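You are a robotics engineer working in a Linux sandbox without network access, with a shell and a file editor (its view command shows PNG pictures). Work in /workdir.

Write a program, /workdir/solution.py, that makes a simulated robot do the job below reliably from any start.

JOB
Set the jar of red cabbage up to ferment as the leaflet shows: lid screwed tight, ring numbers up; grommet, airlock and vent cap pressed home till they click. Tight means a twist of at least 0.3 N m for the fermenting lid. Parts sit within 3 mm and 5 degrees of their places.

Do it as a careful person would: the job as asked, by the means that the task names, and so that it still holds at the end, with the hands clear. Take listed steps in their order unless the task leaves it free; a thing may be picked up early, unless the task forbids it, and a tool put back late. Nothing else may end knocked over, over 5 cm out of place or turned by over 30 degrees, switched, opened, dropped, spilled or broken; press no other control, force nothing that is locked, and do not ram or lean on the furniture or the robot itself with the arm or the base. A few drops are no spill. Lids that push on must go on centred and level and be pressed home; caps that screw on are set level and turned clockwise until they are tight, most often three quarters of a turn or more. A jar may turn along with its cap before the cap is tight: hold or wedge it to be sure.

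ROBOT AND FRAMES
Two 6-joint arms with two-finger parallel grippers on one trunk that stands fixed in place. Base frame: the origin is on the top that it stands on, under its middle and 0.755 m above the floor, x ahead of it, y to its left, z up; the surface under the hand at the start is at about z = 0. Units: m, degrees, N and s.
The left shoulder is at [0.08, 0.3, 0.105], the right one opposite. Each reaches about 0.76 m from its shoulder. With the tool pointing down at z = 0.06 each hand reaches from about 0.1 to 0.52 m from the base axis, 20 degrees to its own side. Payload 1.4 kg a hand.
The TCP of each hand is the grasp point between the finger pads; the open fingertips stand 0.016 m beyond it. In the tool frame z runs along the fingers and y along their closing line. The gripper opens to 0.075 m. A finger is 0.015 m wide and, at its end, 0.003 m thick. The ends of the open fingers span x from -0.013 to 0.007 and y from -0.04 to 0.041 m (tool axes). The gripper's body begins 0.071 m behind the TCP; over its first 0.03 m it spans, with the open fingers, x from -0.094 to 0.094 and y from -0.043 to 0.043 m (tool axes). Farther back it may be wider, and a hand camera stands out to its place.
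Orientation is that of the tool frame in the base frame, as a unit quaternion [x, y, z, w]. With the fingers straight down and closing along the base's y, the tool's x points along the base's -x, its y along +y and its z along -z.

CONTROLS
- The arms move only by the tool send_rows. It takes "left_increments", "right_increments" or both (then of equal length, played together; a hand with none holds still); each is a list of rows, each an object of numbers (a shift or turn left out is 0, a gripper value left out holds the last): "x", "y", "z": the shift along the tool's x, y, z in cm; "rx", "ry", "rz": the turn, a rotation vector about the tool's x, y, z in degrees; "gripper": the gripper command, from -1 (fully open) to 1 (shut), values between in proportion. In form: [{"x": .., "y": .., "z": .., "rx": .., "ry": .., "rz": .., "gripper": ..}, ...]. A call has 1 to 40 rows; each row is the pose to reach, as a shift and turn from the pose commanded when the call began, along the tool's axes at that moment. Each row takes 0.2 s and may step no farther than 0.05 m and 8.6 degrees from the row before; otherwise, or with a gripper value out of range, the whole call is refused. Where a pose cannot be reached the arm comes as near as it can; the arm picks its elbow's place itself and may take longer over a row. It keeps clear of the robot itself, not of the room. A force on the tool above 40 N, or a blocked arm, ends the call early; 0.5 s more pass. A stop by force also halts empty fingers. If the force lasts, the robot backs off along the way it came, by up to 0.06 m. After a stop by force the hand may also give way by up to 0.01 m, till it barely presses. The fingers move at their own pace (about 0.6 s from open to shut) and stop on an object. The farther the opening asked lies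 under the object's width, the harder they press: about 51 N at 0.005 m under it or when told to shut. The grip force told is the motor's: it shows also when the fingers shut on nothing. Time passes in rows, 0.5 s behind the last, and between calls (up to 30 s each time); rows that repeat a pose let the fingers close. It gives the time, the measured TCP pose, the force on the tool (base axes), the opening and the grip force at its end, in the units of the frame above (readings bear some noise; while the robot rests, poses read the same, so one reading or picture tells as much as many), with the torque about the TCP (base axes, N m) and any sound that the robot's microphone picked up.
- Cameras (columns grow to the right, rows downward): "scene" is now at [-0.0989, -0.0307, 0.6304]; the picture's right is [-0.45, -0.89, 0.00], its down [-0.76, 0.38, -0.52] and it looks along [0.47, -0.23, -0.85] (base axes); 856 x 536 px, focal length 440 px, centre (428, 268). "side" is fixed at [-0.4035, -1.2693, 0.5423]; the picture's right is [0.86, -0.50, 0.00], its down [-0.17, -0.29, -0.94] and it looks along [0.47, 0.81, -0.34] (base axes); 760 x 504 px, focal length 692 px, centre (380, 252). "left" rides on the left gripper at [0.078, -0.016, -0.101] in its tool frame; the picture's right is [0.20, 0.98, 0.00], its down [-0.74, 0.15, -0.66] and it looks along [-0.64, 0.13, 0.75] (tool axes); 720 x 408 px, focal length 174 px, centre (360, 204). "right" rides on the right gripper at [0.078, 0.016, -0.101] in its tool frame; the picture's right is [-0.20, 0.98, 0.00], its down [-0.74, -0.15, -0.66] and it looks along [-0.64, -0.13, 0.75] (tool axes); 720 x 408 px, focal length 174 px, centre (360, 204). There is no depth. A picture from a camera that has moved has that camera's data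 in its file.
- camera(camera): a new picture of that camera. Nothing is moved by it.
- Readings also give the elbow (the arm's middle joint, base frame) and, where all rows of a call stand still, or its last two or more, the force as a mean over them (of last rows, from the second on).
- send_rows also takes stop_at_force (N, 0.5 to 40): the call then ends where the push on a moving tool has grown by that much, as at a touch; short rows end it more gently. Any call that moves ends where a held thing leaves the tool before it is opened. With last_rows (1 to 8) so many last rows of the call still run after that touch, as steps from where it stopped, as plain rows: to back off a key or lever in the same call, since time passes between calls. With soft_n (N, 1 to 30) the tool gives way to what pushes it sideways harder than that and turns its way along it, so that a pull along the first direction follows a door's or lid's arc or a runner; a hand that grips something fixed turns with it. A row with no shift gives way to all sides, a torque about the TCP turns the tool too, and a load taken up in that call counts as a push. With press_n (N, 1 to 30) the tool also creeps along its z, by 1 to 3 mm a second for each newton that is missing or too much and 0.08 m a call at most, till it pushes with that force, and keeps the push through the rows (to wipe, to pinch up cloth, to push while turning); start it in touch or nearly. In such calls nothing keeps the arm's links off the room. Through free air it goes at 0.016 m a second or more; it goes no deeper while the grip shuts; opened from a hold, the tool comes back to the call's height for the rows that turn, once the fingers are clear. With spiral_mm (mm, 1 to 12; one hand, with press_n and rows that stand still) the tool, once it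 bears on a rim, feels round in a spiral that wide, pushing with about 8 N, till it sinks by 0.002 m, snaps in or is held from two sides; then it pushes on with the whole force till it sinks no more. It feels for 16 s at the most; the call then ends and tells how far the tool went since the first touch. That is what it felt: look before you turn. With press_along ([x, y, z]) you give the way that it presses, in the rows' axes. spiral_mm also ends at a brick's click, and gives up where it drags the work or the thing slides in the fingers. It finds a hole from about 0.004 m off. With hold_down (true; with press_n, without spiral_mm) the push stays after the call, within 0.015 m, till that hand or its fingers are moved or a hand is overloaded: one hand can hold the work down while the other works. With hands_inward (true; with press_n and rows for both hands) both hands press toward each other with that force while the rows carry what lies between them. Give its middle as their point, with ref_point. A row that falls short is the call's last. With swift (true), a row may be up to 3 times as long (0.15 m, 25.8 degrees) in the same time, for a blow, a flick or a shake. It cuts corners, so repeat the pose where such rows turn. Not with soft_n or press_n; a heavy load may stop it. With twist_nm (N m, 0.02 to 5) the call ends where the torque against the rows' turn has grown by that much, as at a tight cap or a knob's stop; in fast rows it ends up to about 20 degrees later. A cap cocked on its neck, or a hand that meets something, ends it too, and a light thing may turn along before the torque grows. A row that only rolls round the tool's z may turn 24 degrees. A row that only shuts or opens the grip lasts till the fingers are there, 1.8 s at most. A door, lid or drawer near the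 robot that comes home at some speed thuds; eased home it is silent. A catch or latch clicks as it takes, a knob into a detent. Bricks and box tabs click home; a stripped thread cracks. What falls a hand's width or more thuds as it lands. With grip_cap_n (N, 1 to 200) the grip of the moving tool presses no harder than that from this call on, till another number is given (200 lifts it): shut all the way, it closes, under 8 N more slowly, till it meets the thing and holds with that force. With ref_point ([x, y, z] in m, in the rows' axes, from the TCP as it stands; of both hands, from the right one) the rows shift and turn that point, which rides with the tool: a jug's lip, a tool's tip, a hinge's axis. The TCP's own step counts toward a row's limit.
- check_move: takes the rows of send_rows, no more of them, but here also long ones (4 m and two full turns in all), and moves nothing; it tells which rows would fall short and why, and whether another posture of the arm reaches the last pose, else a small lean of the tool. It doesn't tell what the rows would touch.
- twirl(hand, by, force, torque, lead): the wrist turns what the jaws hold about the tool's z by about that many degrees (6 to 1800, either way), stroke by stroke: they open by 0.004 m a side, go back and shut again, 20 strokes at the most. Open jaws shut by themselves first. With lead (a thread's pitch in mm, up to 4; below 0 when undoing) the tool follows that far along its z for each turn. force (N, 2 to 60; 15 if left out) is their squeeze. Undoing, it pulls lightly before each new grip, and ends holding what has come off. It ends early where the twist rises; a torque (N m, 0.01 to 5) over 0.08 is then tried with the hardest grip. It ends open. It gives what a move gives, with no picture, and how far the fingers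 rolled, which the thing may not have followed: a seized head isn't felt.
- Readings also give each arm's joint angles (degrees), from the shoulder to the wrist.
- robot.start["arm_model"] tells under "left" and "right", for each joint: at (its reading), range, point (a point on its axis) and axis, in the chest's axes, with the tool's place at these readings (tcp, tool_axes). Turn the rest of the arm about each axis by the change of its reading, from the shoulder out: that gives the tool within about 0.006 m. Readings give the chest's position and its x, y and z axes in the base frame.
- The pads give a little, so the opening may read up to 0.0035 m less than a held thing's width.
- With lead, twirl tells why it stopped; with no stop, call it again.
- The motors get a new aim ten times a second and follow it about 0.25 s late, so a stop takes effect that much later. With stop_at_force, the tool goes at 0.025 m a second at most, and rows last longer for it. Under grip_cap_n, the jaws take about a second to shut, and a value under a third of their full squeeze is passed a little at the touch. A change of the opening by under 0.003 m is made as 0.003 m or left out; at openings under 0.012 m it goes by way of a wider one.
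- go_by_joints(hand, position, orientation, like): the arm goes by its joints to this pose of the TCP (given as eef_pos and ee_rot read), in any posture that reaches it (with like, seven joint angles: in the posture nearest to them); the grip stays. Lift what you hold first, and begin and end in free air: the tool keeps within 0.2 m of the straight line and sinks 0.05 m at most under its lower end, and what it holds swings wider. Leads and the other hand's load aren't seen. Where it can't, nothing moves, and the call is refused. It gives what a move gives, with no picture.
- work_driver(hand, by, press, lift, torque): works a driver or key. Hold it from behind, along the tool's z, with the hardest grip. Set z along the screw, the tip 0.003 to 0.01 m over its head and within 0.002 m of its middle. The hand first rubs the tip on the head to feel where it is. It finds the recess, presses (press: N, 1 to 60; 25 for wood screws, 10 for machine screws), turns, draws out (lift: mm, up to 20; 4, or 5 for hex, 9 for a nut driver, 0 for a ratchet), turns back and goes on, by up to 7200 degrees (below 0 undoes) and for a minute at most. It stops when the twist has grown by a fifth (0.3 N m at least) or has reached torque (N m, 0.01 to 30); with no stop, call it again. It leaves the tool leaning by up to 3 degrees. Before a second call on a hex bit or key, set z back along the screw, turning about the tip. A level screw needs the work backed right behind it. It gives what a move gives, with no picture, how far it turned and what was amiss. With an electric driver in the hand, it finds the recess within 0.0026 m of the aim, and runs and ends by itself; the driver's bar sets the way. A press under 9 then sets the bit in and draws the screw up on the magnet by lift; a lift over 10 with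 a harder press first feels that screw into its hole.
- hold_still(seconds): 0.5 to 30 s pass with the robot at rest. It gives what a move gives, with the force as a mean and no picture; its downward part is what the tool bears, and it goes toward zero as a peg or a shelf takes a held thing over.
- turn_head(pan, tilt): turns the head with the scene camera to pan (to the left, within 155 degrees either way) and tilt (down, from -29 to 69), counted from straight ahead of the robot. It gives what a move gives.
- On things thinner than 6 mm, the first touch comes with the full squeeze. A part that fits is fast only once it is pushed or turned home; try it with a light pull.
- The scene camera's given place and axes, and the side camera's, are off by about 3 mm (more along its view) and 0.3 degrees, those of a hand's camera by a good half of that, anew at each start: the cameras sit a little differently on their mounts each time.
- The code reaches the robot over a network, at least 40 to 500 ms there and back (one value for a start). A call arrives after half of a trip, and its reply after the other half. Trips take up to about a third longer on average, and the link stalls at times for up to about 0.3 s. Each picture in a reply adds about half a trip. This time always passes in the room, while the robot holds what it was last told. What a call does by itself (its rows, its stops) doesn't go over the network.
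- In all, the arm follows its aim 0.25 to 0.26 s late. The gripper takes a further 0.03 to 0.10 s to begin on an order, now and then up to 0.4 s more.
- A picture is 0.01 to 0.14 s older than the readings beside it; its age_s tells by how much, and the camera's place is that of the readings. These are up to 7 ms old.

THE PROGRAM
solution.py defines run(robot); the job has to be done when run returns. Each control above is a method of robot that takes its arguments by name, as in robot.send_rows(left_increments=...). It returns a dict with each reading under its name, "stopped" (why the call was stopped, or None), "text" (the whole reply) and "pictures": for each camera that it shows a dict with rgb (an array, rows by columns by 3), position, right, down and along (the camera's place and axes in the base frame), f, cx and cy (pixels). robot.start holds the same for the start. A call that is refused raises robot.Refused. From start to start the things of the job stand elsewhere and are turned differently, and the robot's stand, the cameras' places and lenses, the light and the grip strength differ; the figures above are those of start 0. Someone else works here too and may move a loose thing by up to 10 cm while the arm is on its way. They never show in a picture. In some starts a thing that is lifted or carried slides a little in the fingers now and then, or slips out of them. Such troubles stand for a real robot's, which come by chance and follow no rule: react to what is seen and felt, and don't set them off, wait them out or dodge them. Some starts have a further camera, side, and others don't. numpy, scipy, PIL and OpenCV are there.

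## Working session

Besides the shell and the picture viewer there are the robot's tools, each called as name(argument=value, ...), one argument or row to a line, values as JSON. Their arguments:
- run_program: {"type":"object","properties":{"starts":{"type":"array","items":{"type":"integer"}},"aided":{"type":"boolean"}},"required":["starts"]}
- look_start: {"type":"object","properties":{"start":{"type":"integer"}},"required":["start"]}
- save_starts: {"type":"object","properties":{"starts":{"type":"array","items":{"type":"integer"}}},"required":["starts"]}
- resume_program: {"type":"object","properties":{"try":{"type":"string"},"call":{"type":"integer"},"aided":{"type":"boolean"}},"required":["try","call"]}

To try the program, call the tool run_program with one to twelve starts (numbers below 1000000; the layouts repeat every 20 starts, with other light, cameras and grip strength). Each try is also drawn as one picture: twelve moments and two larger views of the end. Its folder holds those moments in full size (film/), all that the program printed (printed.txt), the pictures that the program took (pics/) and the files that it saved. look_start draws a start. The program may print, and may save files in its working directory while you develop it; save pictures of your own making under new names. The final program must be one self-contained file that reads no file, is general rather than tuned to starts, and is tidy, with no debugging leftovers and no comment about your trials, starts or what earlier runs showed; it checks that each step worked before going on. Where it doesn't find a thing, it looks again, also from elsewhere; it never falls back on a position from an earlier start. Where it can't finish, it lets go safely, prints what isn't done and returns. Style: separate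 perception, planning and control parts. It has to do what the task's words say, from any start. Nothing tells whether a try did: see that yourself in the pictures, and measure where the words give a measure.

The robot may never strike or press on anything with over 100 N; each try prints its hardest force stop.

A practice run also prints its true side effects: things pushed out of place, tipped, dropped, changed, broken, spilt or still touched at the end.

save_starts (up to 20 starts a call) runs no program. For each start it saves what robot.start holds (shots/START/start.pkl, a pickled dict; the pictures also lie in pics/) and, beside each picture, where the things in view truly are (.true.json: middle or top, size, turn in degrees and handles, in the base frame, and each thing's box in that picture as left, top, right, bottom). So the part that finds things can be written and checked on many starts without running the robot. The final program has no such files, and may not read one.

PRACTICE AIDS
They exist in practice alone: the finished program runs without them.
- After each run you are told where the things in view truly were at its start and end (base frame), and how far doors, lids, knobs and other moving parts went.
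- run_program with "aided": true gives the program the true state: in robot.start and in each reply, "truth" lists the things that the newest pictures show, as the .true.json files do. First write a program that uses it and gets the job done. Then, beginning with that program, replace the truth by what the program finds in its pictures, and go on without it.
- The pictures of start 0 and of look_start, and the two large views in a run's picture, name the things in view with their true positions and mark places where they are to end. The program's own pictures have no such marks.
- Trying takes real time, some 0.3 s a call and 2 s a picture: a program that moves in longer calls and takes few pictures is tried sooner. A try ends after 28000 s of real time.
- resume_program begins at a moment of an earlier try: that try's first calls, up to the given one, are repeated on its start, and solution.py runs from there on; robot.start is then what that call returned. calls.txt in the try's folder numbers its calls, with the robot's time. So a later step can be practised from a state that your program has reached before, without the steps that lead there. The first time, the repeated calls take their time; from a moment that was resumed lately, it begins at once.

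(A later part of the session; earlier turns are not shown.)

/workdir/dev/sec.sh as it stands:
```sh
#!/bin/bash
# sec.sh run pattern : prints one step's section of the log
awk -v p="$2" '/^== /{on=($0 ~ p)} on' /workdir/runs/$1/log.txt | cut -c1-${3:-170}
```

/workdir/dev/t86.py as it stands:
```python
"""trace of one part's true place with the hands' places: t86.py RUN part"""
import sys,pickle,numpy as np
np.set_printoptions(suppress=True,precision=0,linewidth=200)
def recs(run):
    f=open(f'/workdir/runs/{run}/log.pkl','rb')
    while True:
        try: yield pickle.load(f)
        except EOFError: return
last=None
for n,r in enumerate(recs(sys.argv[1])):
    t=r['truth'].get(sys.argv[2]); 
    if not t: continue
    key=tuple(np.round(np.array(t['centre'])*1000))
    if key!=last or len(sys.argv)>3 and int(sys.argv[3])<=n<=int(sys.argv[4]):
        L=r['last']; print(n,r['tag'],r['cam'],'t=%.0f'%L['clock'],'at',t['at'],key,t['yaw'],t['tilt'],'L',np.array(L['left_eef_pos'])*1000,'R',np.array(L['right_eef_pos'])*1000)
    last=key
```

```bash
cd /workdir; export OMP_NUM_THREADS=1; python3 dev/t86.py 040_start158 airlock 8 17 | sed 's/np.float64//g'; sed -n 15,36p runs/040_start158/calls.txt | cut -c1-200; ls runs/040_start158/film; cat dev/moved.py
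```

```text
0 survey scene t=0 at 0 ((409.0), (-263.0), (28.0)) -79.0 90 L [396. 295. 121.] R [ 397. -296.  124.]
8 survey right t=34 at 15 ((409.0), (-263.0), (28.0)) -79.0 90 L [248. 411. 198.] R [ 186. -119.  199.]
9 survey right t=38 at 17 ((409.0), (-263.0), (28.0)) -79.0 90 L [248. 411. 198.] R [ 310. -299.  200.]
10 survey right t=42 at 19 ((409.0), (-263.0), (28.0)) -79.0 90 L [248. 411. 198.] R [ 250. -410.  201.]
11 survey scene t=42 at 20 ((409.0), (-263.0), (28.0)) -79.0 90 L [248. 411. 198.] R [ 250. -410.  201.]
12 press plate right t=73 at 23 ((409.0), (-263.0), (28.0)) -79.0 90 L [247. 410. 198.] R [ 307. -121.  120.]
13 press plate right t=76 at 25 ((409.0), (-263.0), (28.0)) -79.0 90 L [247. 410. 198.] R [ 308. -122.   82.]
14 press plate right t=79 at 27 ((409.0), (-263.0), (28.0)) -79.0 90 L [247. 410. 198.] R [ 309. -122.   56.]
15 press plate right t=94 at 32 ((651.0), (-357.0), (16.0)) 149.0 90 L [293. 164. 106.] R [298.  30. 207.]
16 press plate left t=94 at 33 ((651.0), (-357.0), (16.0)) 149.0 90 L [293. 164. 106.] R [298.  30. 207.]
17 press plate right t=98 at 35 ((651.0), (-357.0), (16.0)) 149.0 90 L [292. 164. 106.] R [297.  31. 182.]
15 34.0 s camera
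16 38.5 s send_rows
17 39.0 s camera
18 41.9 s send_rows
19 42.4 s camera
20 43.2 s camera
21 69.0 s send_rows
22 73.0 s send_rows
23 73.5 s camera
24 76.2 s send_rows
25 76.7 s camera
26 79.4 s send_rows
27 79.8 s camera
28 82.8 s send_rows
29 85.4 s send_rows
30 89.8 s send_rows
31 94.5 s send_rows
32 95.0 s camera
33 95.7 s camera
34 98.5 s send_rows
35 99.0 s camera
36 99.6 s camera
00_0s.png
01_69s.png
02_157s.png
03_249s.png
04_360s.png
05_615s.png
06_735s.png
07_952s.png
08_1066s.png
09_1264s.png
10_1479s.png
11_1485s.png
import sys,pickle,glob,numpy as np
for pat in sys.argv[1:]:
  for d in sorted(glob.glob(f'/workdir/runs/{pat}*')):
    try: f=open(d+'/log.pkl','rb')
    except: continue
    last={}; out=[]; done=set(); n=0
    while True:
        try: e=pickle.load(f)
        except Exception: break
        done.add(e['tag']); n+=1
        if 'fermenting board' not in e['truth']: continue
        b=np.r_[e['truth']['fermenting board']['centre'][:2],0]
        for k,t in e['truth'].items():
            c=np.round((np.array(t['centre'])-b)*1e3)
            if k in last and np.linalg.norm(c-last[k][0])>3 and c[2]<50 and last[k][0][2]<50 and k!='leaflet': out.append(f"   {k} {last[k][0]} t{last[k][1]} -> {c} t{t.get('tilt')} during {e['tag']} pic {n} clock {e['last']['clock']:.0f}")
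            if k not in last or np.linalg.norm(c-last[k][0])>3: last[k]=(c,t.get('tilt'))
    print(d.split('/')[-1]); print('\n'.join(out[:8])) if out else None
```

```bash
cd /workdir; dev/sec.sh 040_start167 "day counter" 200 | head -60; echo; dev/sec.sh 040_start157 "airlock t" 200 | head -60
```

```text
== day counter ring t=318 resume at 201 cpu 45
grasp direct right lean 25 width 52 cost 5.8
  look c207 pics [65, 11] ring q0.85 (m0.86 s0.84 sh2.0) at [-128.9 -124.4   14.2] tilt 19.7 | true [-130. -124.   14.] tilt 21
  key right hand out of reach, approached as far as the arm can row 4 (row 4: the arm would meet the robot's body; short by 0.012 m and 2.0 degrees)
TROUBLE right hand out of reach, approached as far as the arm can true [-130. -124.   14.] tilt 21 
grasp direct right lean 18 width 52 cost 8.4
  key right hand out of reach, approached as far as the arm can row 28 (row 28: the arm would meet the robot's body; short by 0.004 m and 2.0 degrees)
TROUBLE right hand out of reach, approached as far as the arm can true [-130. -124.   14.] tilt 21 
grasp direct right lean 18 width 52 cost 8.4
  look c218 pics [66, 11] ring q0.81 (m0.78 s0.84 sh2.0) at [-129.3 -124.    14.2] tilt 21.8 | true [-130. -124.   14.] tilt 21
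  key right hand out of reach, approached as far as the arm can row 3 (row 3: the arm would meet the robot's body; short by 0.006 m and 1.0 degrees)
TROUBLE right hand out of reach, approached as far as the arm can true [-130. -124.   14.] tilt 21 
grasp direct right lean 25 width 52 cost 8.9
  look c224 pics [67, 11] ring q0.86 (m0.85 s0.86 sh2.0) at [-128.8 -123.9   14.4] tilt 20.0 | true [-130. -124.   14.] tilt 21
  key right hand out of reach, approached as far as the arm can row 2 (row 2: the arm would meet the robot's body; short by 0.011 m and 1.0 degrees)
TROUBLE right hand out of reach, approached as far as the arm can true [-130. -124.   14.] tilt 21 
grasp direct right lean 18 width 52 cost 10.5
  look c230 pics [68, 11] ring q0.79 (m0.75 s0.82 sh2.0) at [-129.5 -123.7   14.3] tilt 21.1 | true [-130. -124.   14.] tilt 21
  key right hand out of reach, approached as far as the arm can row 3 (row 3: the arm would meet the robot's body; short by 0.013 m and 1.0 degrees)
TROUBLE right hand out of reach, approached as far as the arm can true [-130. -124.   14.] tilt 21 
closer 3 ring q0.77 (m0.72 s0.81 sh3.4) at [-129.2 -124.    14.2] tilt 21.0 | true [-130. -124.   14.] tilt 21 True
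grasp SHIFT right lean 12 width 9 cost 8.8
  look c243 pics [72, 70, 69] ring q0.77 (m0.71 s0.81 sh3.0) at [-128.9 -124.    14.1] tilt 20.9 | true [-130. -124.   14.] tilt 21
  look c245 pics [73, 70, 72] ring q0.77 (m0.72 s0.81 sh2.9) at [-128.8 -123.5   14. ] tilt 20.6 | true [-130. -124.   14.] tilt 21
  at grasp [ 1.27  2.99  0.13 -0.68  0.21  0.05]
  look c247 pics [74, 70, 72] ring q0.76 (m0.71 s0.79 sh2.9) at [-128.8 -123.4   13.9] tilt 20.3 | true [-130. -124.   14.] tilt 21
  at grasp [ 0.38  0.25  0.28 -0.04 -0.27 -0.36]
  closed 9.7 force 28.4
  setting down at [-60. 140.  17.] [-0.  0.  1.] cost 5.334253779419814
grasp direct right lean 25 width 52 cost 3.0
  look c261 pics [76] ring q0.87 (m0.90 s0.85 sh1.0) at [-58.  142.5  17. ] tilt 0.4 | true [-59. 143.  17.] tilt 0
  look c263 pics [77, 76] ring q0.84 (m0.87 s0.82 sh2.0) at [-57.5 142.6  16.9] tilt 0.7 | true [-59. 143.  17.] tilt 0
  at grasp [-0.42 -0.4  -2.19 -0.05 -0.21  0.18]
  look c265 pics [78, 77, 76] ring q0.80 (m0.81 s0.79 sh3.0) at [-57.3 142.7  16.8] tilt 0.6 | true [-59. 143.  17.] tilt 0
  at grasp [ 0.    0.28 -1.05  0.64 -0.32  0.39]
  closed 50.8 force 26.0
  watcher left
    merits [1.49 1.49 1.5 ]
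  measure c275 pics [79, 80] ring q0.67 (m0.50 s0.78 sh1.8) at [ -1.    0.5 200.1] tilt 0.8 | true [ -1.   1. 200.] tilt 1 moved [-2.84  1.19  0.14  0.82  0.35]
       lid s0.84 sh1.9 cam [-0.3 -0.5 -0.3]
  offset [-1.09  0.57 73.77] entry 49.0 tilt 0.8
    merits [1.41 1.42 1.45]
  measure c278 pics [81, 82] ring q0.57 (m0.43 s0.67 sh1.5) at [ -2.    0.7 181.9] tilt 10.2 | true [ -2.   1. 182.] tilt 9 moved [-1.37 -1.8   0.63 -0.8   1.12]
       lid s0.86 sh1.7 cam [-1.2 -0.6  0.5]
  offset [-1.54 -0.01 55.72] entry 49.0 tilt 10.2
  poised [ 0.49  0.59 -0.11  0.42 -0.07]
  lowered [-0.64  0.77 -0.  ] [ 0.12 -2.02 38.29] [1.4, 1.7, 4.0]
    merits [1.56 1.55 1.56]
  measure c285 pics [83, 84] ring q0.69 (m0.47 s0.84 sh1.4) at [ -0.   -0.5 165. ] tilt 1.0 | true [  0.  -1. 165.] tilt 0 moved [ 1.69  0.25 -0.87  0.79 -1.22]
       lid s0.88 sh1.6 cam [ 0.1 -0.7 -0.8]
  offset [-0.09 -0.44 38.74] entry 49.0 tilt 1.0
  pushed 3 [-0.03  0.54 38.67] [-1.9, -1.5, 0.2] open 50.8 true [  0.  -1. 165.] tilt 1
  pushed 5 [-0.15  0.4  38.23] [-2.0, -0.8, 5.4] open 50.8 true [  0.   0. 165.] tilt 0
    merits [1.55 1.56 1.56]
  measure c290 pics [85, 86] ring q0.65 (m0.45 s0.78 sh1.4) at [  0.2  -0.3 165.1] tilt 0.2 | true [  0.   0. 165.] tilt 0 moved [ 0.21 -0.41  0.38  0.69 -0.23]
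       lid s0.91 sh1.6 cam [-0.1  0.2 -1. ]
  offset [ 0.17 -0.35 38.75] entry 49.0 tilt 0.2
    merits [1.7  1.7  1.69]
  inspect c295 pics [87, 88] ring q0.79 (m0.70 s0.85 sh1.7) at [  0.1  -0.4 165. ] tilt 0.6 | true [  0.   0. 164.] tilt 0
       lid s0.91 sh1.7 cam [-0.2 -0.  -1.2]

== airlock t=534 resume at 332 cpu 65
grasp direct right lean 110 width 30 cost 5.6
  look c338 pics [106, 7, 2] airlock q0.62 (m0.54 s0.67 sh2.9) at [144.9 -89.   17.1] tilt 90.6 | true [146. -89.  16.] tilt 90
  look c340 pics [107, 106] airlock q0.67 (m0.63 s0.70 sh2.0) at [145.1 -88.8  17.1] tilt 89.2 | true [146. -89.  16.] tilt 90
  at grasp [-0.02  0.96  0.41  0.2   0.21 -0.09]
  look c342 pics [108, 107, 106] airlock q0.65 (m0.59 s0.70 sh3.0) at [144.2 -88.6  18.4] tilt 90.9 | true [146. -89.  16.] tilt 90
  at grasp [ 0.31  0.21  2.49  0.03 -1.31 -0.28]
  closed 30.4 force 53.2
  watcher left
    merits [1.07 1.05 1.28]
  measure c352 pics [109, 110] airlock q0.56 (m0.36 s0.70 sh1.6) at [  0.5  -0.9 249.3] tilt 1.5 | true [  1.  -1. 249.] tilt 1 moved [ 2.57 -0.96  5.87 -1.32 -0.45]
       lid s0.70 sh0.5 ring s0.71 sh1.0 grommet s0.82 sh1.0 cam [ 1.9  1.7 -0.5]
  offset [ 1.48 -1.3  48.49] entry 17.0 tilt 1.5
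  poised [ 0.28  0.64 -0.48  0.05 -0.  ]
    merits [1.16 1.19 1.17]
  measure c356 pics [111, 112] airlock q0.57 (m0.31 s0.74 sh1.7) at [  1.   -2.  222.5] tilt 1.2 | true [  0.  -1. 222.] tilt 1 moved [-1.25 -0.9  -0.53 -0.37 -0.33]
       lid s0.66 sh0.7 ring s0.61 sh1.3 grommet s0.75 sh0.7 cam [ 0.5  1.5 -1.5]
  offset [ 0.58 -1.34 21.67] entry 17.0 tilt 1.2
  poised [-0.3   0.01  0.   -0.16 -0.17]
  lowered None [ 0.03 -0.96  4.96] [1.3, 1.0, 1.4]
    merits [1.18 1.15 1.17]
  measure c362 pics [113, 114] airlock q0.57 (m0.40 s0.68 sh1.1) at [  0.1   0.7 205.9] tilt 0.1 | true [  0.   0. 206.] tilt 1 moved [ 1.5  -0.04  0.63 -0.61 -1.2 ]
       lid s0.53 sh0.9 ring s0.66 sh1.2 grommet s0.84 sh0.6 cam [ 2.   1.7 -1. ]
  offset [0.06 0.68 5.1 ] entry 17.0 tilt 0.1
  pushed 3 [-0.    0.22  2.96] [2.0, 2.3, -1.3] open 30.4 true [ -1.   0. 204.] tilt 1
  pushed 5 [ 0.96 -0.07  1.72] [2.4, 3.1, 5.7] open 30.4 true [ -1.   0. 204.] tilt 1
    merits [0.9  1.16 1.14]
  measure c367 pics [115, 116] airlock q0.56 (m0.35 s0.70 sh1.1) at [ -0.2   0.7 204. ] tilt 0.9 | true [ -1.   0. 204.] tilt 1 moved [-0.33  0.98 -0.25  0.85 -0.58]
       lid s0.51 sh0.9 ring s0.67 sh1.2 grommet s0.83 sh0.5 cam [ 2.4  1.2 -2.8]
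  offset [-0.43  1.27  3.23] entry 17.0 tilt 0.9
STOPPED stopped in row 4 (right hand): the arm was blocked; the commanded pose is now the measured one
  key stopped in row 4 (right hand) the arm was blocked; the commanded pose is now the measured one
TROUBLE stopped in row 4 (right hand): the arm was blocked; the commanded pose is now the measured one true [ -1.   0. 209.] tilt 0 
pressing left lean 42 cost 0.9
  watcher right
    merits [1.49 1.51 1.52]
  inspect c381 pics [117, 118] airlock q0.65 (m0.56 s0.72 sh1.6) at [  0.8  -0.2 204.2] tilt 1.0 | true [  0.   0. 204.] tilt 0
       lid s0.88 sh1.2 ring s0.88 sh1.5 grommet s0.91 sh1.0 cam [-1.   1.1 -0.5]
  poised [ 0.24 -0.63 -0.23  0.06  0.09]
  pushed 7 [-3.13  2.07  1.27] [-1.6, 2.5, 4.1] open 26.2 true [  0.   0. 204.] tilt 0
  pushed 10 [-4.24  2.12  0.53] [0.7, -1.1, 11.3] open 26.2 true [ -1.   0. 204.] tilt 0
  pushed 13 [-5.25  2.77 -1.06] [0.9, -1.0, 13.8] open 26.2 true [ -1.   0. 204.] tilt 1
  key heard snap
  pushed 16 [-4.98  3.26 -2.86] [-1.1, 0.4, 13.0] open 26.2 true [ -1.   0. 203.] tilt 0
  pushed 4 [-1.65  0.3   0.87] [1.2, -0.2, 6.9] open 26.2 true [  0.   0. 203.] tilt 0
    merits [1.47 1.45 1.5 ]
  inspect c397 pics [119, 120] airlock q0.59 (m0.54 s0.63 sh1.6) at [  0.9  -0.  203.1] tilt 1.3 | true [ -1.   0. 203.] tilt 0
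       lid s0.86 sh1.2 ring s0.92 sh1.4 grommet s0.93 sh1.0 cam [-0.3  1.  -0.6]
  ended [ 0.93 -0.03  0.14] tilt 1.3 fast True
```

```bash
cd /workdir; cat src/p5_plan.py
```

```text
# ======================================================================================
# Planning
# ======================================================================================

TRAVEL_GAP = 22 * MM
SELF_GAP = 8 * MM
ARMS_GAP = 14 * MM
HOVER = 65 * MM
HARDEST_PUSH = 34
PARKED = (-30, 0.22, 0.2, 16)
WIDEST_LEAD = 27 * DEG
MEETING_PLACE = np.array([(-130, -130, 200), (110, 130, 330)]) * MM
DRAWN_BACK = pose(-40 * MM * UP)
ROOMY, CRAMPED = (0.5 * MM, 2.5 * DEG), (-2 * MM, 1.2 * DEG)  # The least gap to things and angle to joint limits.


def skin(block, spacing):
    """Points on the edges of a block and across its faces."""
    a, b = block.corners[np.array([(t[i - 1], t[i]) for t in ConvexHull(block.corners).simplices for i in range(3)]).T]
    points = np.concatenate([block.corners] + [np.linspace(p, q, int(norm(q - p) / spacing) + 2) for p, q in zip(a, b)])
    first = np.unique(np.round(points / spacing), axis=0, return_index=True)[1]
    return points[np.union1d(first, np.arange(len(block.corners)))]


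class Body:
    """An arm with its hand, and what that holds, as points that must keep clear of things."""

    FINGER = np.concatenate([points[(points[:, 2] > -12 * MM) == tip] for points, tip in
                             ((skin(FINGERS[1], 4 * MM), True), (skin(FINGERS[1], 12 * MM), False))])
    HEEL = skin(HEEL, 12 * MM)
    HAND = np.concatenate([skin(block, 24 * MM) for block in HAND_BODY + HAND_CAMERA])
    LINKS = {i: points[points[:, 0] > (0.1 if i == 1 else -1)]
             for i, points in ((i, skin(ARM_LINKS[i], 45 * MM)) for i in (1, 2, 3))}

    def __init__(self, model, opening, held=None):
        self.model = model
        finger, heel = (points + (0, opening / 2, 0) for points in (self.FINGER, self.HEEL))
        exact = np.concatenate([finger, finger * (1, -1, 1), heel] + ([held.corners] if held else []))
        self.points = np.concatenate([exact, self.HAND])
        self.pads = np.repeat([0, 6 * MM, 10 * MM], [len(exact), len(self.HAND), sum(map(len, self.LINKS.values()))])

    def gaps(self, q, obstacles):
        """For each posture, the gap to each obstacle, to the arm itself and to the table, as far as it is small."""
        frames = self.model.chain(np.atleast_2d(q))
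        points = np.concatenate([apply(frames[-1], self.points)] + [apply(frames[i], p) for i, p in self.LINKS.items()], 1)
        lows, highs, far = points.min(1), points.max(1), 40 * MM
        gaps = np.full((len(points), len(obstacles) + 2), far - 10 * MM)
        gaps[:, -1] = np.minimum(gaps[:, -1], (points[..., 2] - self.pads).min(1))
        for i in (0, 1):
            own = ARM_LINKS[i].distance(apply(inverse(frames[i]) @ frames[-1], self.points)).min(1)
            gaps[:, -2] = np.minimum(gaps[:, -2], own - SELF_GAP)
        for k, obstacle in enumerate(obstacles):
            low, high = obstacle.corners.min(0) - far, obstacle.corners.max(0) + far
            close = np.flatnonzero(((lows < high) & (highs > low)).all(1))
            i, j = np.nonzero(((points[close] > low) & (points[close] < high)).all(-1))
            np.minimum.at(gaps[:, k], close[i], obstacle.distance(points[close[i], j]) - self.pads[j])
        return gaps

    def cost(self, poses, obstacles, least_gap=ROOMY[0], least_margin=ROOMY[1]):
        """How awkward each series of tool poses is, by nearness to joint limits and obstacles."""
        q = self.model.joints_for(poses)
        margin = self.model.arm.margin(q).min(1)
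        cost, able = np.full(len(q), np.inf), margin > least_margin
        if able.any():
            gaps = self.gaps(q[able].reshape(-1, 6), obstacles).reshape(able.sum(), q.shape[1], -1).min(1)
            crowding = np.exp(-np.maximum(gaps, least_gap) / (5 * MM)).sum(1)
            cost[able] = np.where(gaps.min(1) > least_gap, 2 * crowding + 2 * np.exp(-margin[able] / (8 * DEG)), np.inf)
        return cost + 0.3 * np.square(np.nan_to_num(q[:, 0, 4:])).sum(1)


def between(arm, a, b, spacing):
    """Postures on the straight way from one to another, evenly and closely enough to check."""
    tools = arm.forward(np.linspace(a, b, 8))
    length = max(norm(np.diff(tools[:, :3, 3], axis=0)).sum(), 0.13 * np.abs(b - a).max())
    return np.linspace(a, b, int(length / spacing) + 2)


def waypoints(start, goal, spread, rng):
    """Postures to try on the way between two: near either with the arm raised, and at random between them."""
    ends = np.repeat([start, goal], 40, 0)
    raised = ends - rng.uniform(0, 1, (80, 1)) * (0, 2 * spread, 0, 0, 0, 0) + rng.normal(size=(80, 6)) * spread / 3
    share = np.clip(rng.uniform(-0.3, 1.3, (240, 1)), 0, 1)
    anywhere = start + share * (goal - start) + rng.normal(size=(240, 6)) * spread * np.array([1, 1, 1, 1, 0.5, 0.5])
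    return rng.permutation(np.r_[raised, anywhere])


def route(body, start, goal, obstacles, rng):
    """Postures between which the arm can go straight from start to goal, or None."""
    arm = body.model.arm
    nodes = np.array([start, goal])
    at_ends, ends = body.gaps(nodes, obstacles) - 2 * MM, arm.forward(nodes)[:, :3, 3]

    def clear(i, j, gap):
        """Near an end that has less than the gap, it is enough that the room grows."""
        postures = between(arm, nodes[i], nodes[j], 12 * MM)
        gone = norm(arm.forward(postures)[:, None, :3, 3] - ends)
        need = np.minimum((at_ends + gone[..., None] * (gap - 0.6 * TRAVEL_GAP) / (35 * MM)).min(1), gap)
        return all((body.gaps(postures[some], obstacles) >= need[some]).all() for some in (slice(1, None, 4), slice(None)))

    if clear(0, 1, TRAVEL_GAP):
        return nodes
    for spread, gap in ((15, 1), (30, 1), (20, 0.8), (45, 0.8), (12, 0.6), (30, 0.6)):
        tried, gap = waypoints(start, goal, spread * DEG, rng), gap * TRAVEL_GAP
        tried = tried[arm.margin(tried) > 4 * DEG]
        nodes = np.concatenate([nodes[:2], tried[body.gaps(tried, obstacles).min(1) > gap + 5 * MM][:70]])
        lengths = norm((nodes[:, None] - nodes) * (1, 1, 1, 0.7, 0.5, 0.3)) + 0.1
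        checked = set()
        for _ in range(250):
            before = dijkstra(lengths, indices=0, return_predecessors=True)[1]
            if before[1] < 0:
                break
            way = [1]
            while way[0]:
                way.insert(0, before[way[0]])
            for i, j in zip(way, way[1:]):
                if (i, j) not in checked and not clear(i, j, gap):
                    lengths[i, j] = lengths[j, i] = np.inf
                    break
                checked.add((i, j))
            else:
                return nodes[way]
    return None


def eased(count):
    """Shares of a way, one a row, that gather and lose speed gently."""
    rows = np.arange(1, count + 1)
    speeds = np.minimum(np.minimum(rows, rows[::-1]), 3)
    return np.cumsum(speeds) / speeds.sum()


def paced(arm, a, b, stride):
    """Postures, one a row, on the straight way from one to another."""
    shares = np.linspace(0, 1, 25)
    tools = arm.forward(a + shares[:, None] * (b - a))
    steps = inverse(tools[:-1]) @ tools[1:]
    gone = np.r_[0, np.cumsum(np.maximum(norm(steps[:, :3, 3]), 0.3 * norm(spin_vector(steps[:, :3, :3]))) + 1e-9)]
    return a + np.interp(eased(int(gone[-1] / stride) + 3) * gone[-1], gone, shares)[:, None] * (b - a)


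def subdivided(arm, postures):
    """The postures after the first, with more put in wherever a step is too long for one row."""
    tools = arm.forward(postures)
    steps = inverse(tools[:-1]) @ tools[1:]
    counts = np.maximum(norm(steps[:, :3, 3]) / (45 * MM), norm(spin_vector(steps[:, :3, :3])) / (8 * DEG)).astype(int)
    return np.concatenate([np.linspace(a, b, count + 2)[1:] for a, b, count in zip(postures, postures[1:], counts)])


def straight(A, B, stride):
    """Poses, one a row, on the straight line from one to another."""
    step = difference(B, A)
    length = max(norm(step[:3]), 0.2 * norm(step[3:]))
    return np.array([nudged(A, share * step) for share in eased(int(length / stride) + 3)])


def standing(model, side, heading, reach, height, lean, roll=0, swing=0):
    """A posture by the tool's heading inward from its shoulder, its reach, height and lean (degrees)."""
    inward = DEG if side == "right" else -DEG
    place = model.arm.foot * (1, 1, 0) + (reach * np.cos(heading * inward), reach * np.sin(heading * inward), height)
    return model.arm.joints_for(pose(place) @ turn(Z, (heading + swing) * inward) @ turn(Y, np.pi - lean * DEG)
                                @ turn(Z, roll * inward))


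def clearing(model, q, opening=FULL_OPENING):
    """The room that the other arm has to leave to an arm in a posture."""
    return [block.grown(ARMS_GAP) for block in model.blocks(q, opening)]


def opposite(side):
    return SIDES[1 - SIDES.index(side)]


def parked(models, side):
    """The room that the other arm has to leave to a parked one."""
    return clearing(models[side], standing(models[side], side, *PARKED))


def hold_at(part, lean, height, depth):
    """A part's pose in the tool frame when its axis crosses the pads at a lean, a height over its foot
    and a depth beyond the TCP."""
    down = np.array([np.sin(lean), 0, np.cos(lean)])
    return pose((2 * MM, 0, depth) + down * (height - part.shape.height / 2)) @ turn(Y, np.pi + lean)


def hold_of(part, lean, tips):
    """The same, by the height of the fingertips over its foot."""
    depth = 10 * MM if abs(lean) < 45 * DEG else np.clip(19.5 * MM - part.shape.radius, 7 * MM, 10 * MM)
    return hold_at(part, lean, tips + ((FINGERTIP - (2 * MM, 0, depth)) @ (np.sin(lean), 0, np.cos(lean))).max(), depth)


def pinched(hold):
    """The nearest hold with the part's axis midway between the pads, where they force it to be."""
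    axis = unit(hold[:3, Z] * (1, 0, 1))
    return pose(hold[:3, 3] * (1, 0, 1)) @ turn(Y, np.arctan2(axis[X], axis[Z]))


def working_holds(step):
    """Holds with which a part can be put in its place, each with its width between the fingers and a cost."""
    return [(hold_of(step.part, lean, tips), step.width, 0.15 * i + 0.6 * j)
            for i, lean in enumerate(step.leans) for j, tips in enumerate(step.tips)]


def carrying_holds(part):
    """Holds that may serve to carry a part, likewise: across its axis, by its ends, by its wall or by its
    disc. A part that is put in from above is best held so that it can be stood upright."""
    leans, section, holds = np.arange(-180, 180, 12) * DEG, part.shape.section, []
    for number, (width, low, high) in enumerate(part.waists):
        heights = np.linspace(low + 1.5 * MM, high - 1.5 * MM, 5 if high - low > 20 * MM else 3)
        for lean, height, depth in itertools.product(leans, heights, (7 * MM, 11.5 * MM)):
            off_middle = abs(2 * height - low - high) / (high - low)
            holds.append((hold_at(part, lean, height, depth), width, 0.6 * number + 0.5 * off_middle + (depth > 10 * MM)))
    if part in (GROMMET, FLOAT):
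        holds += [(pose((2 * MM, 0, depth * MM)) @ turn(X, angle * DEG), part.shape.height, depth / 5 - 1)
                  for angle in (-90, 90) for depth in (8, 12)]
    if part in (RING, LID):
        (inner, outer), depth = (section[:2, 0], 10 * MM) if part is RING else (section[2:4, 0], 5 * MM)
        holds += [(pose((0, sign * (inner + outer) / 2, 0)) @ hold_at(part, lean, height, depth), outer - inner, 0.5)
                  for lean in leans for sign in (-1, 1) for height in [part.shape.height * (np.cos(lean) > 0)]
                  if np.cos(lean) < -0.7 or (np.cos(lean) > 0.7 and part is RING)]
    if part is PLATE:
        foot, face = section[1:3, 1]
        holds += [(pose((2 * MM, 0, part.shape.radius + 3 * MM)) @ turn(X, angle * DEG) @ pose(-UP * (foot + face) / 2),
                   face - foot, 0.0) for angle in (-90, 90)]
    return [(hold, width, cost + 1.2 * (part not in ROLLERS and hold[Z, Z] > -0.55)) for hold, width, cost in holds]


def tool_for(part_pose, hold, like):
    """The tool pose that gives a held part a pose, turned about the part's axis to be most like another."""
    rest = inverse(part_pose) @ like @ hold
    return part_pose @ turn(Z, np.arctan2(rest[1, 0] - rest[0, 1], rest[0, 0] + rest[1, 1])) @ inverse(hold)


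def backed(tool, distance):
    """Tool pose(s) lifted as straight up as can be without a shift along the fingers' closing line."""
    closing = tool[..., :3, Y]
    return pose(tool[..., :3, 3] + distance * unit(UP - closing * closing[..., 2:]), tool[..., :3, :3])


def way_out(body, tool, distance, obstacles):
    """The tool pose, upward or straight back, to which a hand best draws away from what is near, or None."""
    up = backed(tool, 1.0)[:3, 3] - tool[:3, 3]
    share, tilt = grid(np.linspace(0, 1, 5), np.array([0, 7, -7, 14, -14, 21]) * DEG)
    ways, gone = unit(up + share[:, None] * (-tool[:3, Z] - up)), np.linspace(0.25, 1, 4)
    tools = pose(tool[:3, 3] + ways[:, None] * gone[:, None] * distance, tool[:3, :3]) @ turn(Y, np.outer(tilt, gone))
    cost = body.cost(tools, obstacles, -8 * MM, 0.6 * DEG) + 3 * np.abs(tilt)
    return tools[cost.argmin(), -1] if np.isfinite(cost.min()) else None


class Grasp:
    """Fingers round a resting part: of which hand, how the part lies between them, how wide it is
    there, the tool's pose and the opening. If the other hand holds the part out, `offer` is its pose."""

    def __init__(self, side, hold, width, tool=None, opening=None, cost=np.inf):
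        self.side, self.hold, self.width, self.tool, self.opening, self.cost = side, hold, width, tool, opening, cost
        self.offer = None

    def resembles(self, other):
        """Whether it is much like another grasp, for each tool pose of that."""
        alike = self.side == other.side and norm(difference(self.hold, other.hold) / np.repeat([4 * MM, 15 * DEG], 3)) < 1
        return alike & (angle_between(self.tool[:3, Y], other.tool[..., :3, Y]) < 30 * DEG)

    def blame(self, failed):
        """What it costs to be like grasps that have failed: something after one of them, too much after two."""
        count = sum(other.resembles(self) * 1 for other in failed)
        return np.where(count < 2, 2.0 * count, np.inf)


def cheapest(grasps):
    return sorted((grasp for grasp in grasps if np.isfinite(grasp.cost)), key=lambda grasp: grasp.cost)


def fouls(tool, opening, solid):
    """Whether open fingers would run into a part, however thin, on their way down to a pose."""
    points = apply(inverse(backed(tool, np.arange(0, HOVER, 4 * MM)[:, None])) @ solid.T, solid.shape.surface)
    points[..., Y] = np.abs(points[..., Y]) - opening / 2
    return FINGERS[1].distance(points).min() < CRAMPED[0]


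def best_grasp(side, model, hold, width, solid, obstacles, limits, failed=()):
    """The least awkward turn about a part's axis from which to take it with a given hold."""
    tools = solid.T @ turn(Z, TURNS) @ inverse(hold)
    tips = apply(tools, np.r_[FINGERTIP + (0, width / 2, 0), FINGERTIP - (0, width / 2, 0)])
    steep = tools[:, Z, Z] < (0.2 if solid.T[Z, 3] > JAR_RIM else -0.5)
    tools = tools[steep & (np.abs(tools[:, Z, Y]) < 0.8) & ((tips[..., Z] - ground(tips)).min(1) > limits[0])]
    best = Grasp(side, hold, width)
    for spare, surcharge in ((18 * MM, 0), (9 * MM, 0.7)) if len(tools) else ():
        opening = min(FULL_OPENING, width + spare)
        ways = np.stack([backed(tools, distance) for distance in (0, 20 * MM, HOVER)], 1)
        cost = Body(model, opening).cost(ways, obstacles + [solid], *limits) + surcharge + 4 * np.square(tools[:, Z, Y])
        cost += Grasp(side, hold, width, tools).blame(failed)
        for i in np.argsort(cost)[:4]:
            if cost[i] < best.cost and not fouls(tools[i], opening, solid):
                best = Grasp(side, hold, width, tools[i], opening, cost[i])
    return best


def deepest(step, hold):
    """How far down the fingers take a part."""
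    tips = apply(inverse(hold), FINGERTIP)[:, Z].min() + step.part.shape.height / 2
    return step.entry - (tips - 3 * MM) if step.finish == "drop" else step.seat


def clockwise_runs(able):
    """For each of the turns, how many of the next ones clockwise are possible."""
    runs = np.zeros(len(able))
    for _ in range(len(able)):
        runs = np.where(able, np.roll(runs, 1) + 1, 0)
    return runs


def strength(model, tools, point):
    """How hard a point of the tool can push down from each pose: the joints have to be aimed ahead for that."""
    q = model.joints_for(tools)
    lead = model.torques(q, point, -UP) / STIFFNESS
    spare = np.where(lead > 0, model.arm.high - q, q - model.arm.low) - 2 * DEG
    return np.clip(np.nan_to_num((np.minimum(spare, WIDEST_LEAD) / (np.abs(lead) + 1e-9)).min(-1)), 0, HARDEST_PUSH)


def best_placing(model, step, hold, base_pose, obstacles):
    """The tool pose with which a held part is best brought home, and what that costs."""
    heights = (deepest(step, hold), step.entry + 14 * MM)
    tools = np.stack([step.goal(base_pose, h) @ turn(Z, TURNS) @ inverse(hold) for h in heights], 1)
    cost = Body(model, step.width + 8 * MM).cost(tools, obstacles, -0.5 * MM)
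    if step.finish == "screw":
        runs = np.minimum(clockwise_runs(np.isfinite(cost)) * TURNS[1], 200 * DEG)
        cost = np.where(runs > 60 * DEG, 0.3 * cost + 200 * DEG - runs, np.inf)
    if step.part is AIRLOCK:
        cost += np.maximum(0, 26 - strength(model, tools[:, 0], hold[:3, 3])) / 5
    return tools[cost.argmin(), 0], cost.min()


def slanted(tool, foot, axis, low, angle, shift):
    """A tool pose tilted about a point of the tool frame, so that one side dips along an axis,
    and shifted toward that side."""
    middle = apply(tool, [foot])[0]
    return pose(middle + shift * low, spin(angle * np.cross(axis, low))) @ pose(-middle) @ tool


def plan_pressing(models, step, part_pose, obstacles, failed):
    """How both fingertips of a hand best bear on a part's top, or None."""
    options = []
    for side, lean in itertools.product(SIDES, np.array([10, 18, 26, 34, 42, 50, 58, -15, -30, -45]) * DEG):
        down = np.array([np.sin(lean), 0, np.cos(lean)])
        touch = FINGERTIP[(FINGERTIP @ down).argmax()]
        hold = pose(touch + down * step.part.shape.height / 2) @ turn(Y, np.pi + lean)
        tools = part_pose @ turn(Z, TURNS) @ inverse(hold)
        cost = Body(models[side], step.crown).cost(np.stack([tools, backed(tools, 20 * MM)], 1), obstacles)
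        cost += abs(lean) + (HARDEST_PUSH - strength(models[side], tools, touch)) / 4
        cost += np.minimum(Grasp(side, hold, step.crown, tools).blame(failed), 4)
        options.append(Grasp(side, hold, step.crown, tools[cost.argmin()], step.crown, cost.min()))
    return next(iter(cheapest(options)), None)


def resting_places(part, obstacles):
    """Poses in which a part can rest on the roomiest spots of the board: as it is to end, or on its side."""
    obstacles = [obstacle for obstacle in obstacles if obstacle is not BOARD]
    spots = np.transpose(grid(np.arange(-70, 71, 10), np.arange(-260, 261, 10), [BOARD_TOP / MM + 10])) * MM
    gaps = np.min([obstacle.distance(spots) for obstacle in obstacles], 0)
    gaps = np.minimum(np.minimum(gaps, 0.6 * (norm(spots[:, :2]) - 50 * MM)), 60 * MM) - 0.05 * norm(spots)
    tilts = [tilt for tilt in (0, 90 * DEG) if tilt in part.rests]
    axes = [Shape.revolve((np.sin(tilt), np.cos(tilt)), heading) for tilt in tilts for heading in TURNS[::6 if tilt else 72]]
    poses = []
    for _ in range(6):
        spot = spots[gaps.argmax()]
        gaps[norm(spots - spot) < 60 * MM] = -np.inf
        for axis in axes:
            T = along_axis(spot, axis)
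            T = pose(UP * (BOARD_TOP - apply(T, part.shape.surface)[:, Z].min())) @ T
            if min(obstacle.distance(apply(T, part.shape.corners)).min() for obstacle in obstacles) > 12 * MM:
                poses.append(T)
    return poses


class Planner:
    """Finds how a step's part gets to its place: straight, by way of a better spot, or by way of the other
    hand. It shuns grasps like those that have failed."""

    DETOUR = 30

    def __init__(self, models, step, base_pose, obstacles, failed=()):
        self.models, self.step, self.base_pose, self.obstacles, self.failed = models, step, base_pose, obstacles, failed
        self.in_the_way = {side: obstacles + parked(models, opposite(side)) for side in SIDES}
        self.holds, self.placing_costs, self.onward_costs = working_holds(step), {}, {}

    def places(self):
        return resting_places(self.step.part, self.obstacles)

    def grasp(self, side, hold, width, T, limits, failed=()):
        solid = Solid(self.step.part.shape, T)
        return best_grasp(side, self.models[side], hold, width, solid, self.in_the_way[side], limits, failed)

    def grasps(self, holds, T, limits):
        """The ways to take the part from a pose with some holds, best first."""
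        found = []
        for side, (hold, width, surcharge) in itertools.product(SIDES, holds):
            found.append(self.grasp(side, hold, width, T, limits, self.failed))
            found[-1].cost += surcharge
        return cheapest(found)

    def placing_cost(self, side, hold):
        key = side, hold.tobytes()
        if key not in self.placing_costs:
            self.placing_costs[key] = best_placing(self.models[side], self.step, hold, self.base_pose, self.obstacles)[1]
        return self.placing_costs[key]

    def transfer(self, T, limits=ROOMY):
        """The best grasp after which the part can be put in its place, or None."""
        grasps = self.grasps(self.holds, T, limits)
        for grasp in grasps:
            grasp.cost += self.placing_cost(grasp.side, grasp.hold)
        return next(iter(cheapest(grasps)), None)

    def onward_cost(self, T):
        """What it costs to bring the part to its place from a spot."""
        if T.tobytes() not in self.onward_costs:
            onward = self.transfer(T)
            self.onward_costs[T.tobytes()] = onward.cost if onward else self.DETOUR + 10 * angle_between(T[:3, Z], UP)
        return self.onward_costs[T.tobytes()]

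    def setting_down(self, held, limits=CRAMPED):
        """How the part is best set down from the grasp that holds it, or None."""
        ways = [(self.grasp(held.side, held.hold, held.width, T, limits), T) for T in self.places]
        ways = sorted(((way, T) for way, T in ways if np.isfinite(way.cost)),
                      key=lambda pair: pair[0].cost + 2 * angle_between(pair[1][:3, Z], UP))
        for number, (way, T) in enumerate(ways):
            way.cost += self.onward_cost(T)
            if number >= 4 and min(way.cost for way, _ in ways[:number + 1]) < self.DETOUR or number == 15:
                ways = ways[:number + 1]
                break
        return next(iter(cheapest(way for way, _ in ways)), None)

    def meeting(self, held, limits=CRAMPED):
        """How the other hand best takes the part in mid-air from the grasp that holds it, or None."""
        giver, side, shape = self.models[held.side], opposite(held.side), self.step.part.shape
        rng, count = np.random.default_rng(0), 4000
        poses = pose(rng.uniform(*MEETING_PLACE, (count, 3)), Rotation.from_quat(rng.normal(size=(count, 4))).as_matrix())
        shoulder = apply(giver.base, [self.models[side].arm.foot])[0]
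        facing = dot(poses[:, :3, Z], unit(shoulder + 0.35 * UP - poses[:, :3, 3]))
        poses = poses[facing > 0.5]
        tools = poses @ inverse(held.hold)
        ways = np.stack([tools, tools @ DRAWN_BACK], 1)
        costs = Body(giver, held.width, Solid(shape, held.hold)).cost(ways, self.obstacles, TRAVEL_GAP, 6 * DEG)
        holds = sorted(self.holds, key=lambda hold: hold[2] + self.placing_cost(side, hold[0]))[:3]
        options = []
        for i in np.argsort(costs - 3 * facing[facing > 0.5])[:min(12, np.isfinite(costs).sum())]:
            obstacles = self.obstacles + clearing(giver, giver.joints_for(tools[i]), held.width + 12 * MM)
            for hold, width, surcharge in holds:
                grasp = best_grasp(side, self.models[side], hold, width, Solid(shape, poses[i]), obstacles, limits)
                grasp.offer, grasp.cost = tools[i], grasp.cost + costs[i] + surcharge + self.placing_cost(side, hold)
                options.append(grasp)
        return next(iter(cheapest(options)), None)

    def detour(self, T, limits, onward):
        """The best grasp with which the part can be carried on in a given way, or None."""
        holds, options = carrying_holds(self.step.part), []
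        for low, high in ((0, 0.55), (0.55, 1.2), (1.2, np.inf)):
            tried = []
            for grasp in self.grasps([hold for hold in holds if low <= hold[2] < high], T, limits):
                if len(tried) < 8 and not any(grasp.resembles(other) for other in tried):
                    tried.append(grasp)
                    way = onward(grasp, limits)
                    grasp.cost += way.cost if way else np.inf
                    if way and way.cost < self.DETOUR:
                        return grasp
            options += tried
        return next(iter(cheapest(options)), None)

    def plan(self, T):
        """The grasp to begin with and where the part goes with it: "home", "down" or "over"; or None.
        Putting it down where no hand can take it home from is the last resort."""
        last_resort = None
        for limits, way in ((ROOMY, "home"), (ROOMY, "down"), (CRAMPED, "home"), (CRAMPED, "down"),
                            (ROOMY, "over"), (CRAMPED, "over")):
            onward = self.setting_down if way == "down" else self.meeting
            grasp = self.transfer(T, limits) if way == "home" else self.detour(T, limits, onward)
            if grasp and (way != "down" or grasp.cost < self.DETOUR + 2):
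                return grasp, way
            last_resort = last_resort or (grasp and (grasp, way))
        return last_resort


def vantages(model, lens, points, line, elevation, hiding, obstacles, rng):
    """Postures, best first, from which a hand's camera sees some points well: from about an elevation
    and, if a level line is given, along that. The lens is any view of that camera."""
    body, middle = Body(model, FULL_OPENING), points.mean(0)

    def framing(q):
        cameras = model.tool(q) @ model.lens()
        at, ahead = lens.project(points, cameras), apply(inverse(cameras), [middle])[:, 0]
        framed = ((at > 25) & (at < lens.size - 25)).all((1, 2)) & (ahead[:, Z] > 0.05)
        rays = unit(cameras[:, :3, 3] - middle)
        worth = np.exp(-np.square((np.arcsin(rays[:, Z]) - elevation) / (22 * DEG))) / np.maximum(norm(ahead), 0.12)
        return worth * framed * (model.arm.margin(q) > 6 * DEG) * (1 if line is None else np.square(rays @ line))

    def best_of(q, count):
        q = q[np.isfinite(q).all(1)]
        worth = framing(q)
        tried = np.argsort(-worth * rng.uniform(size=len(q)))[:min(count, np.count_nonzero(worth))]
        free = tried[body.gaps(q[tried], obstacles).min(1) > TRAVEL_GAP] if len(tried) else tried
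        free = free[np.argsort(-worth[free])[:40]]
        for i in free:
            eye, blocks = (model.tool(q[i]) @ model.lens())[:3, 3], hiding + model.blocks(q[i], FULL_OPENING, False)
            worth[i] *= np.mean(~np.any([block.hides(eye, points) for block in blocks], 0)) ** 2
        return q[free[np.argsort(-worth[free])]]

    count = 10000
    around, up, distance = (rng.uniform(*span, count) for span in
                            ((-np.pi, np.pi), (elevation - 14 * DEG, elevation + 20 * DEG), (0.11, 0.3)))
    eyes = middle + distance[:, None] * Shape.revolve(np.c_[np.cos(up), np.sin(up)], around)
    q = rng.uniform(-1, 1, (count, 6)) * (0, 0, 0, 45, 60, 100) * DEG + (0, 0, 0, 55 * DEG, 0, 0)
    q[:, 0] = np.arctan2(*(apply(inverse(model.base), [middle])[0] - model.arm.foot)[1::-1])
    rough = best_of(model.joints_for(pose(eyes, (model.tool(q) @ model.lens())[:, :3, :3]) @ inverse(model.lens())), 700)
    near = np.repeat(rough[:6], 150, 0)
    return np.concatenate([best_of(near + rng.normal(size=near.shape) * 5 * DEG, 400)[:3], rough])
```

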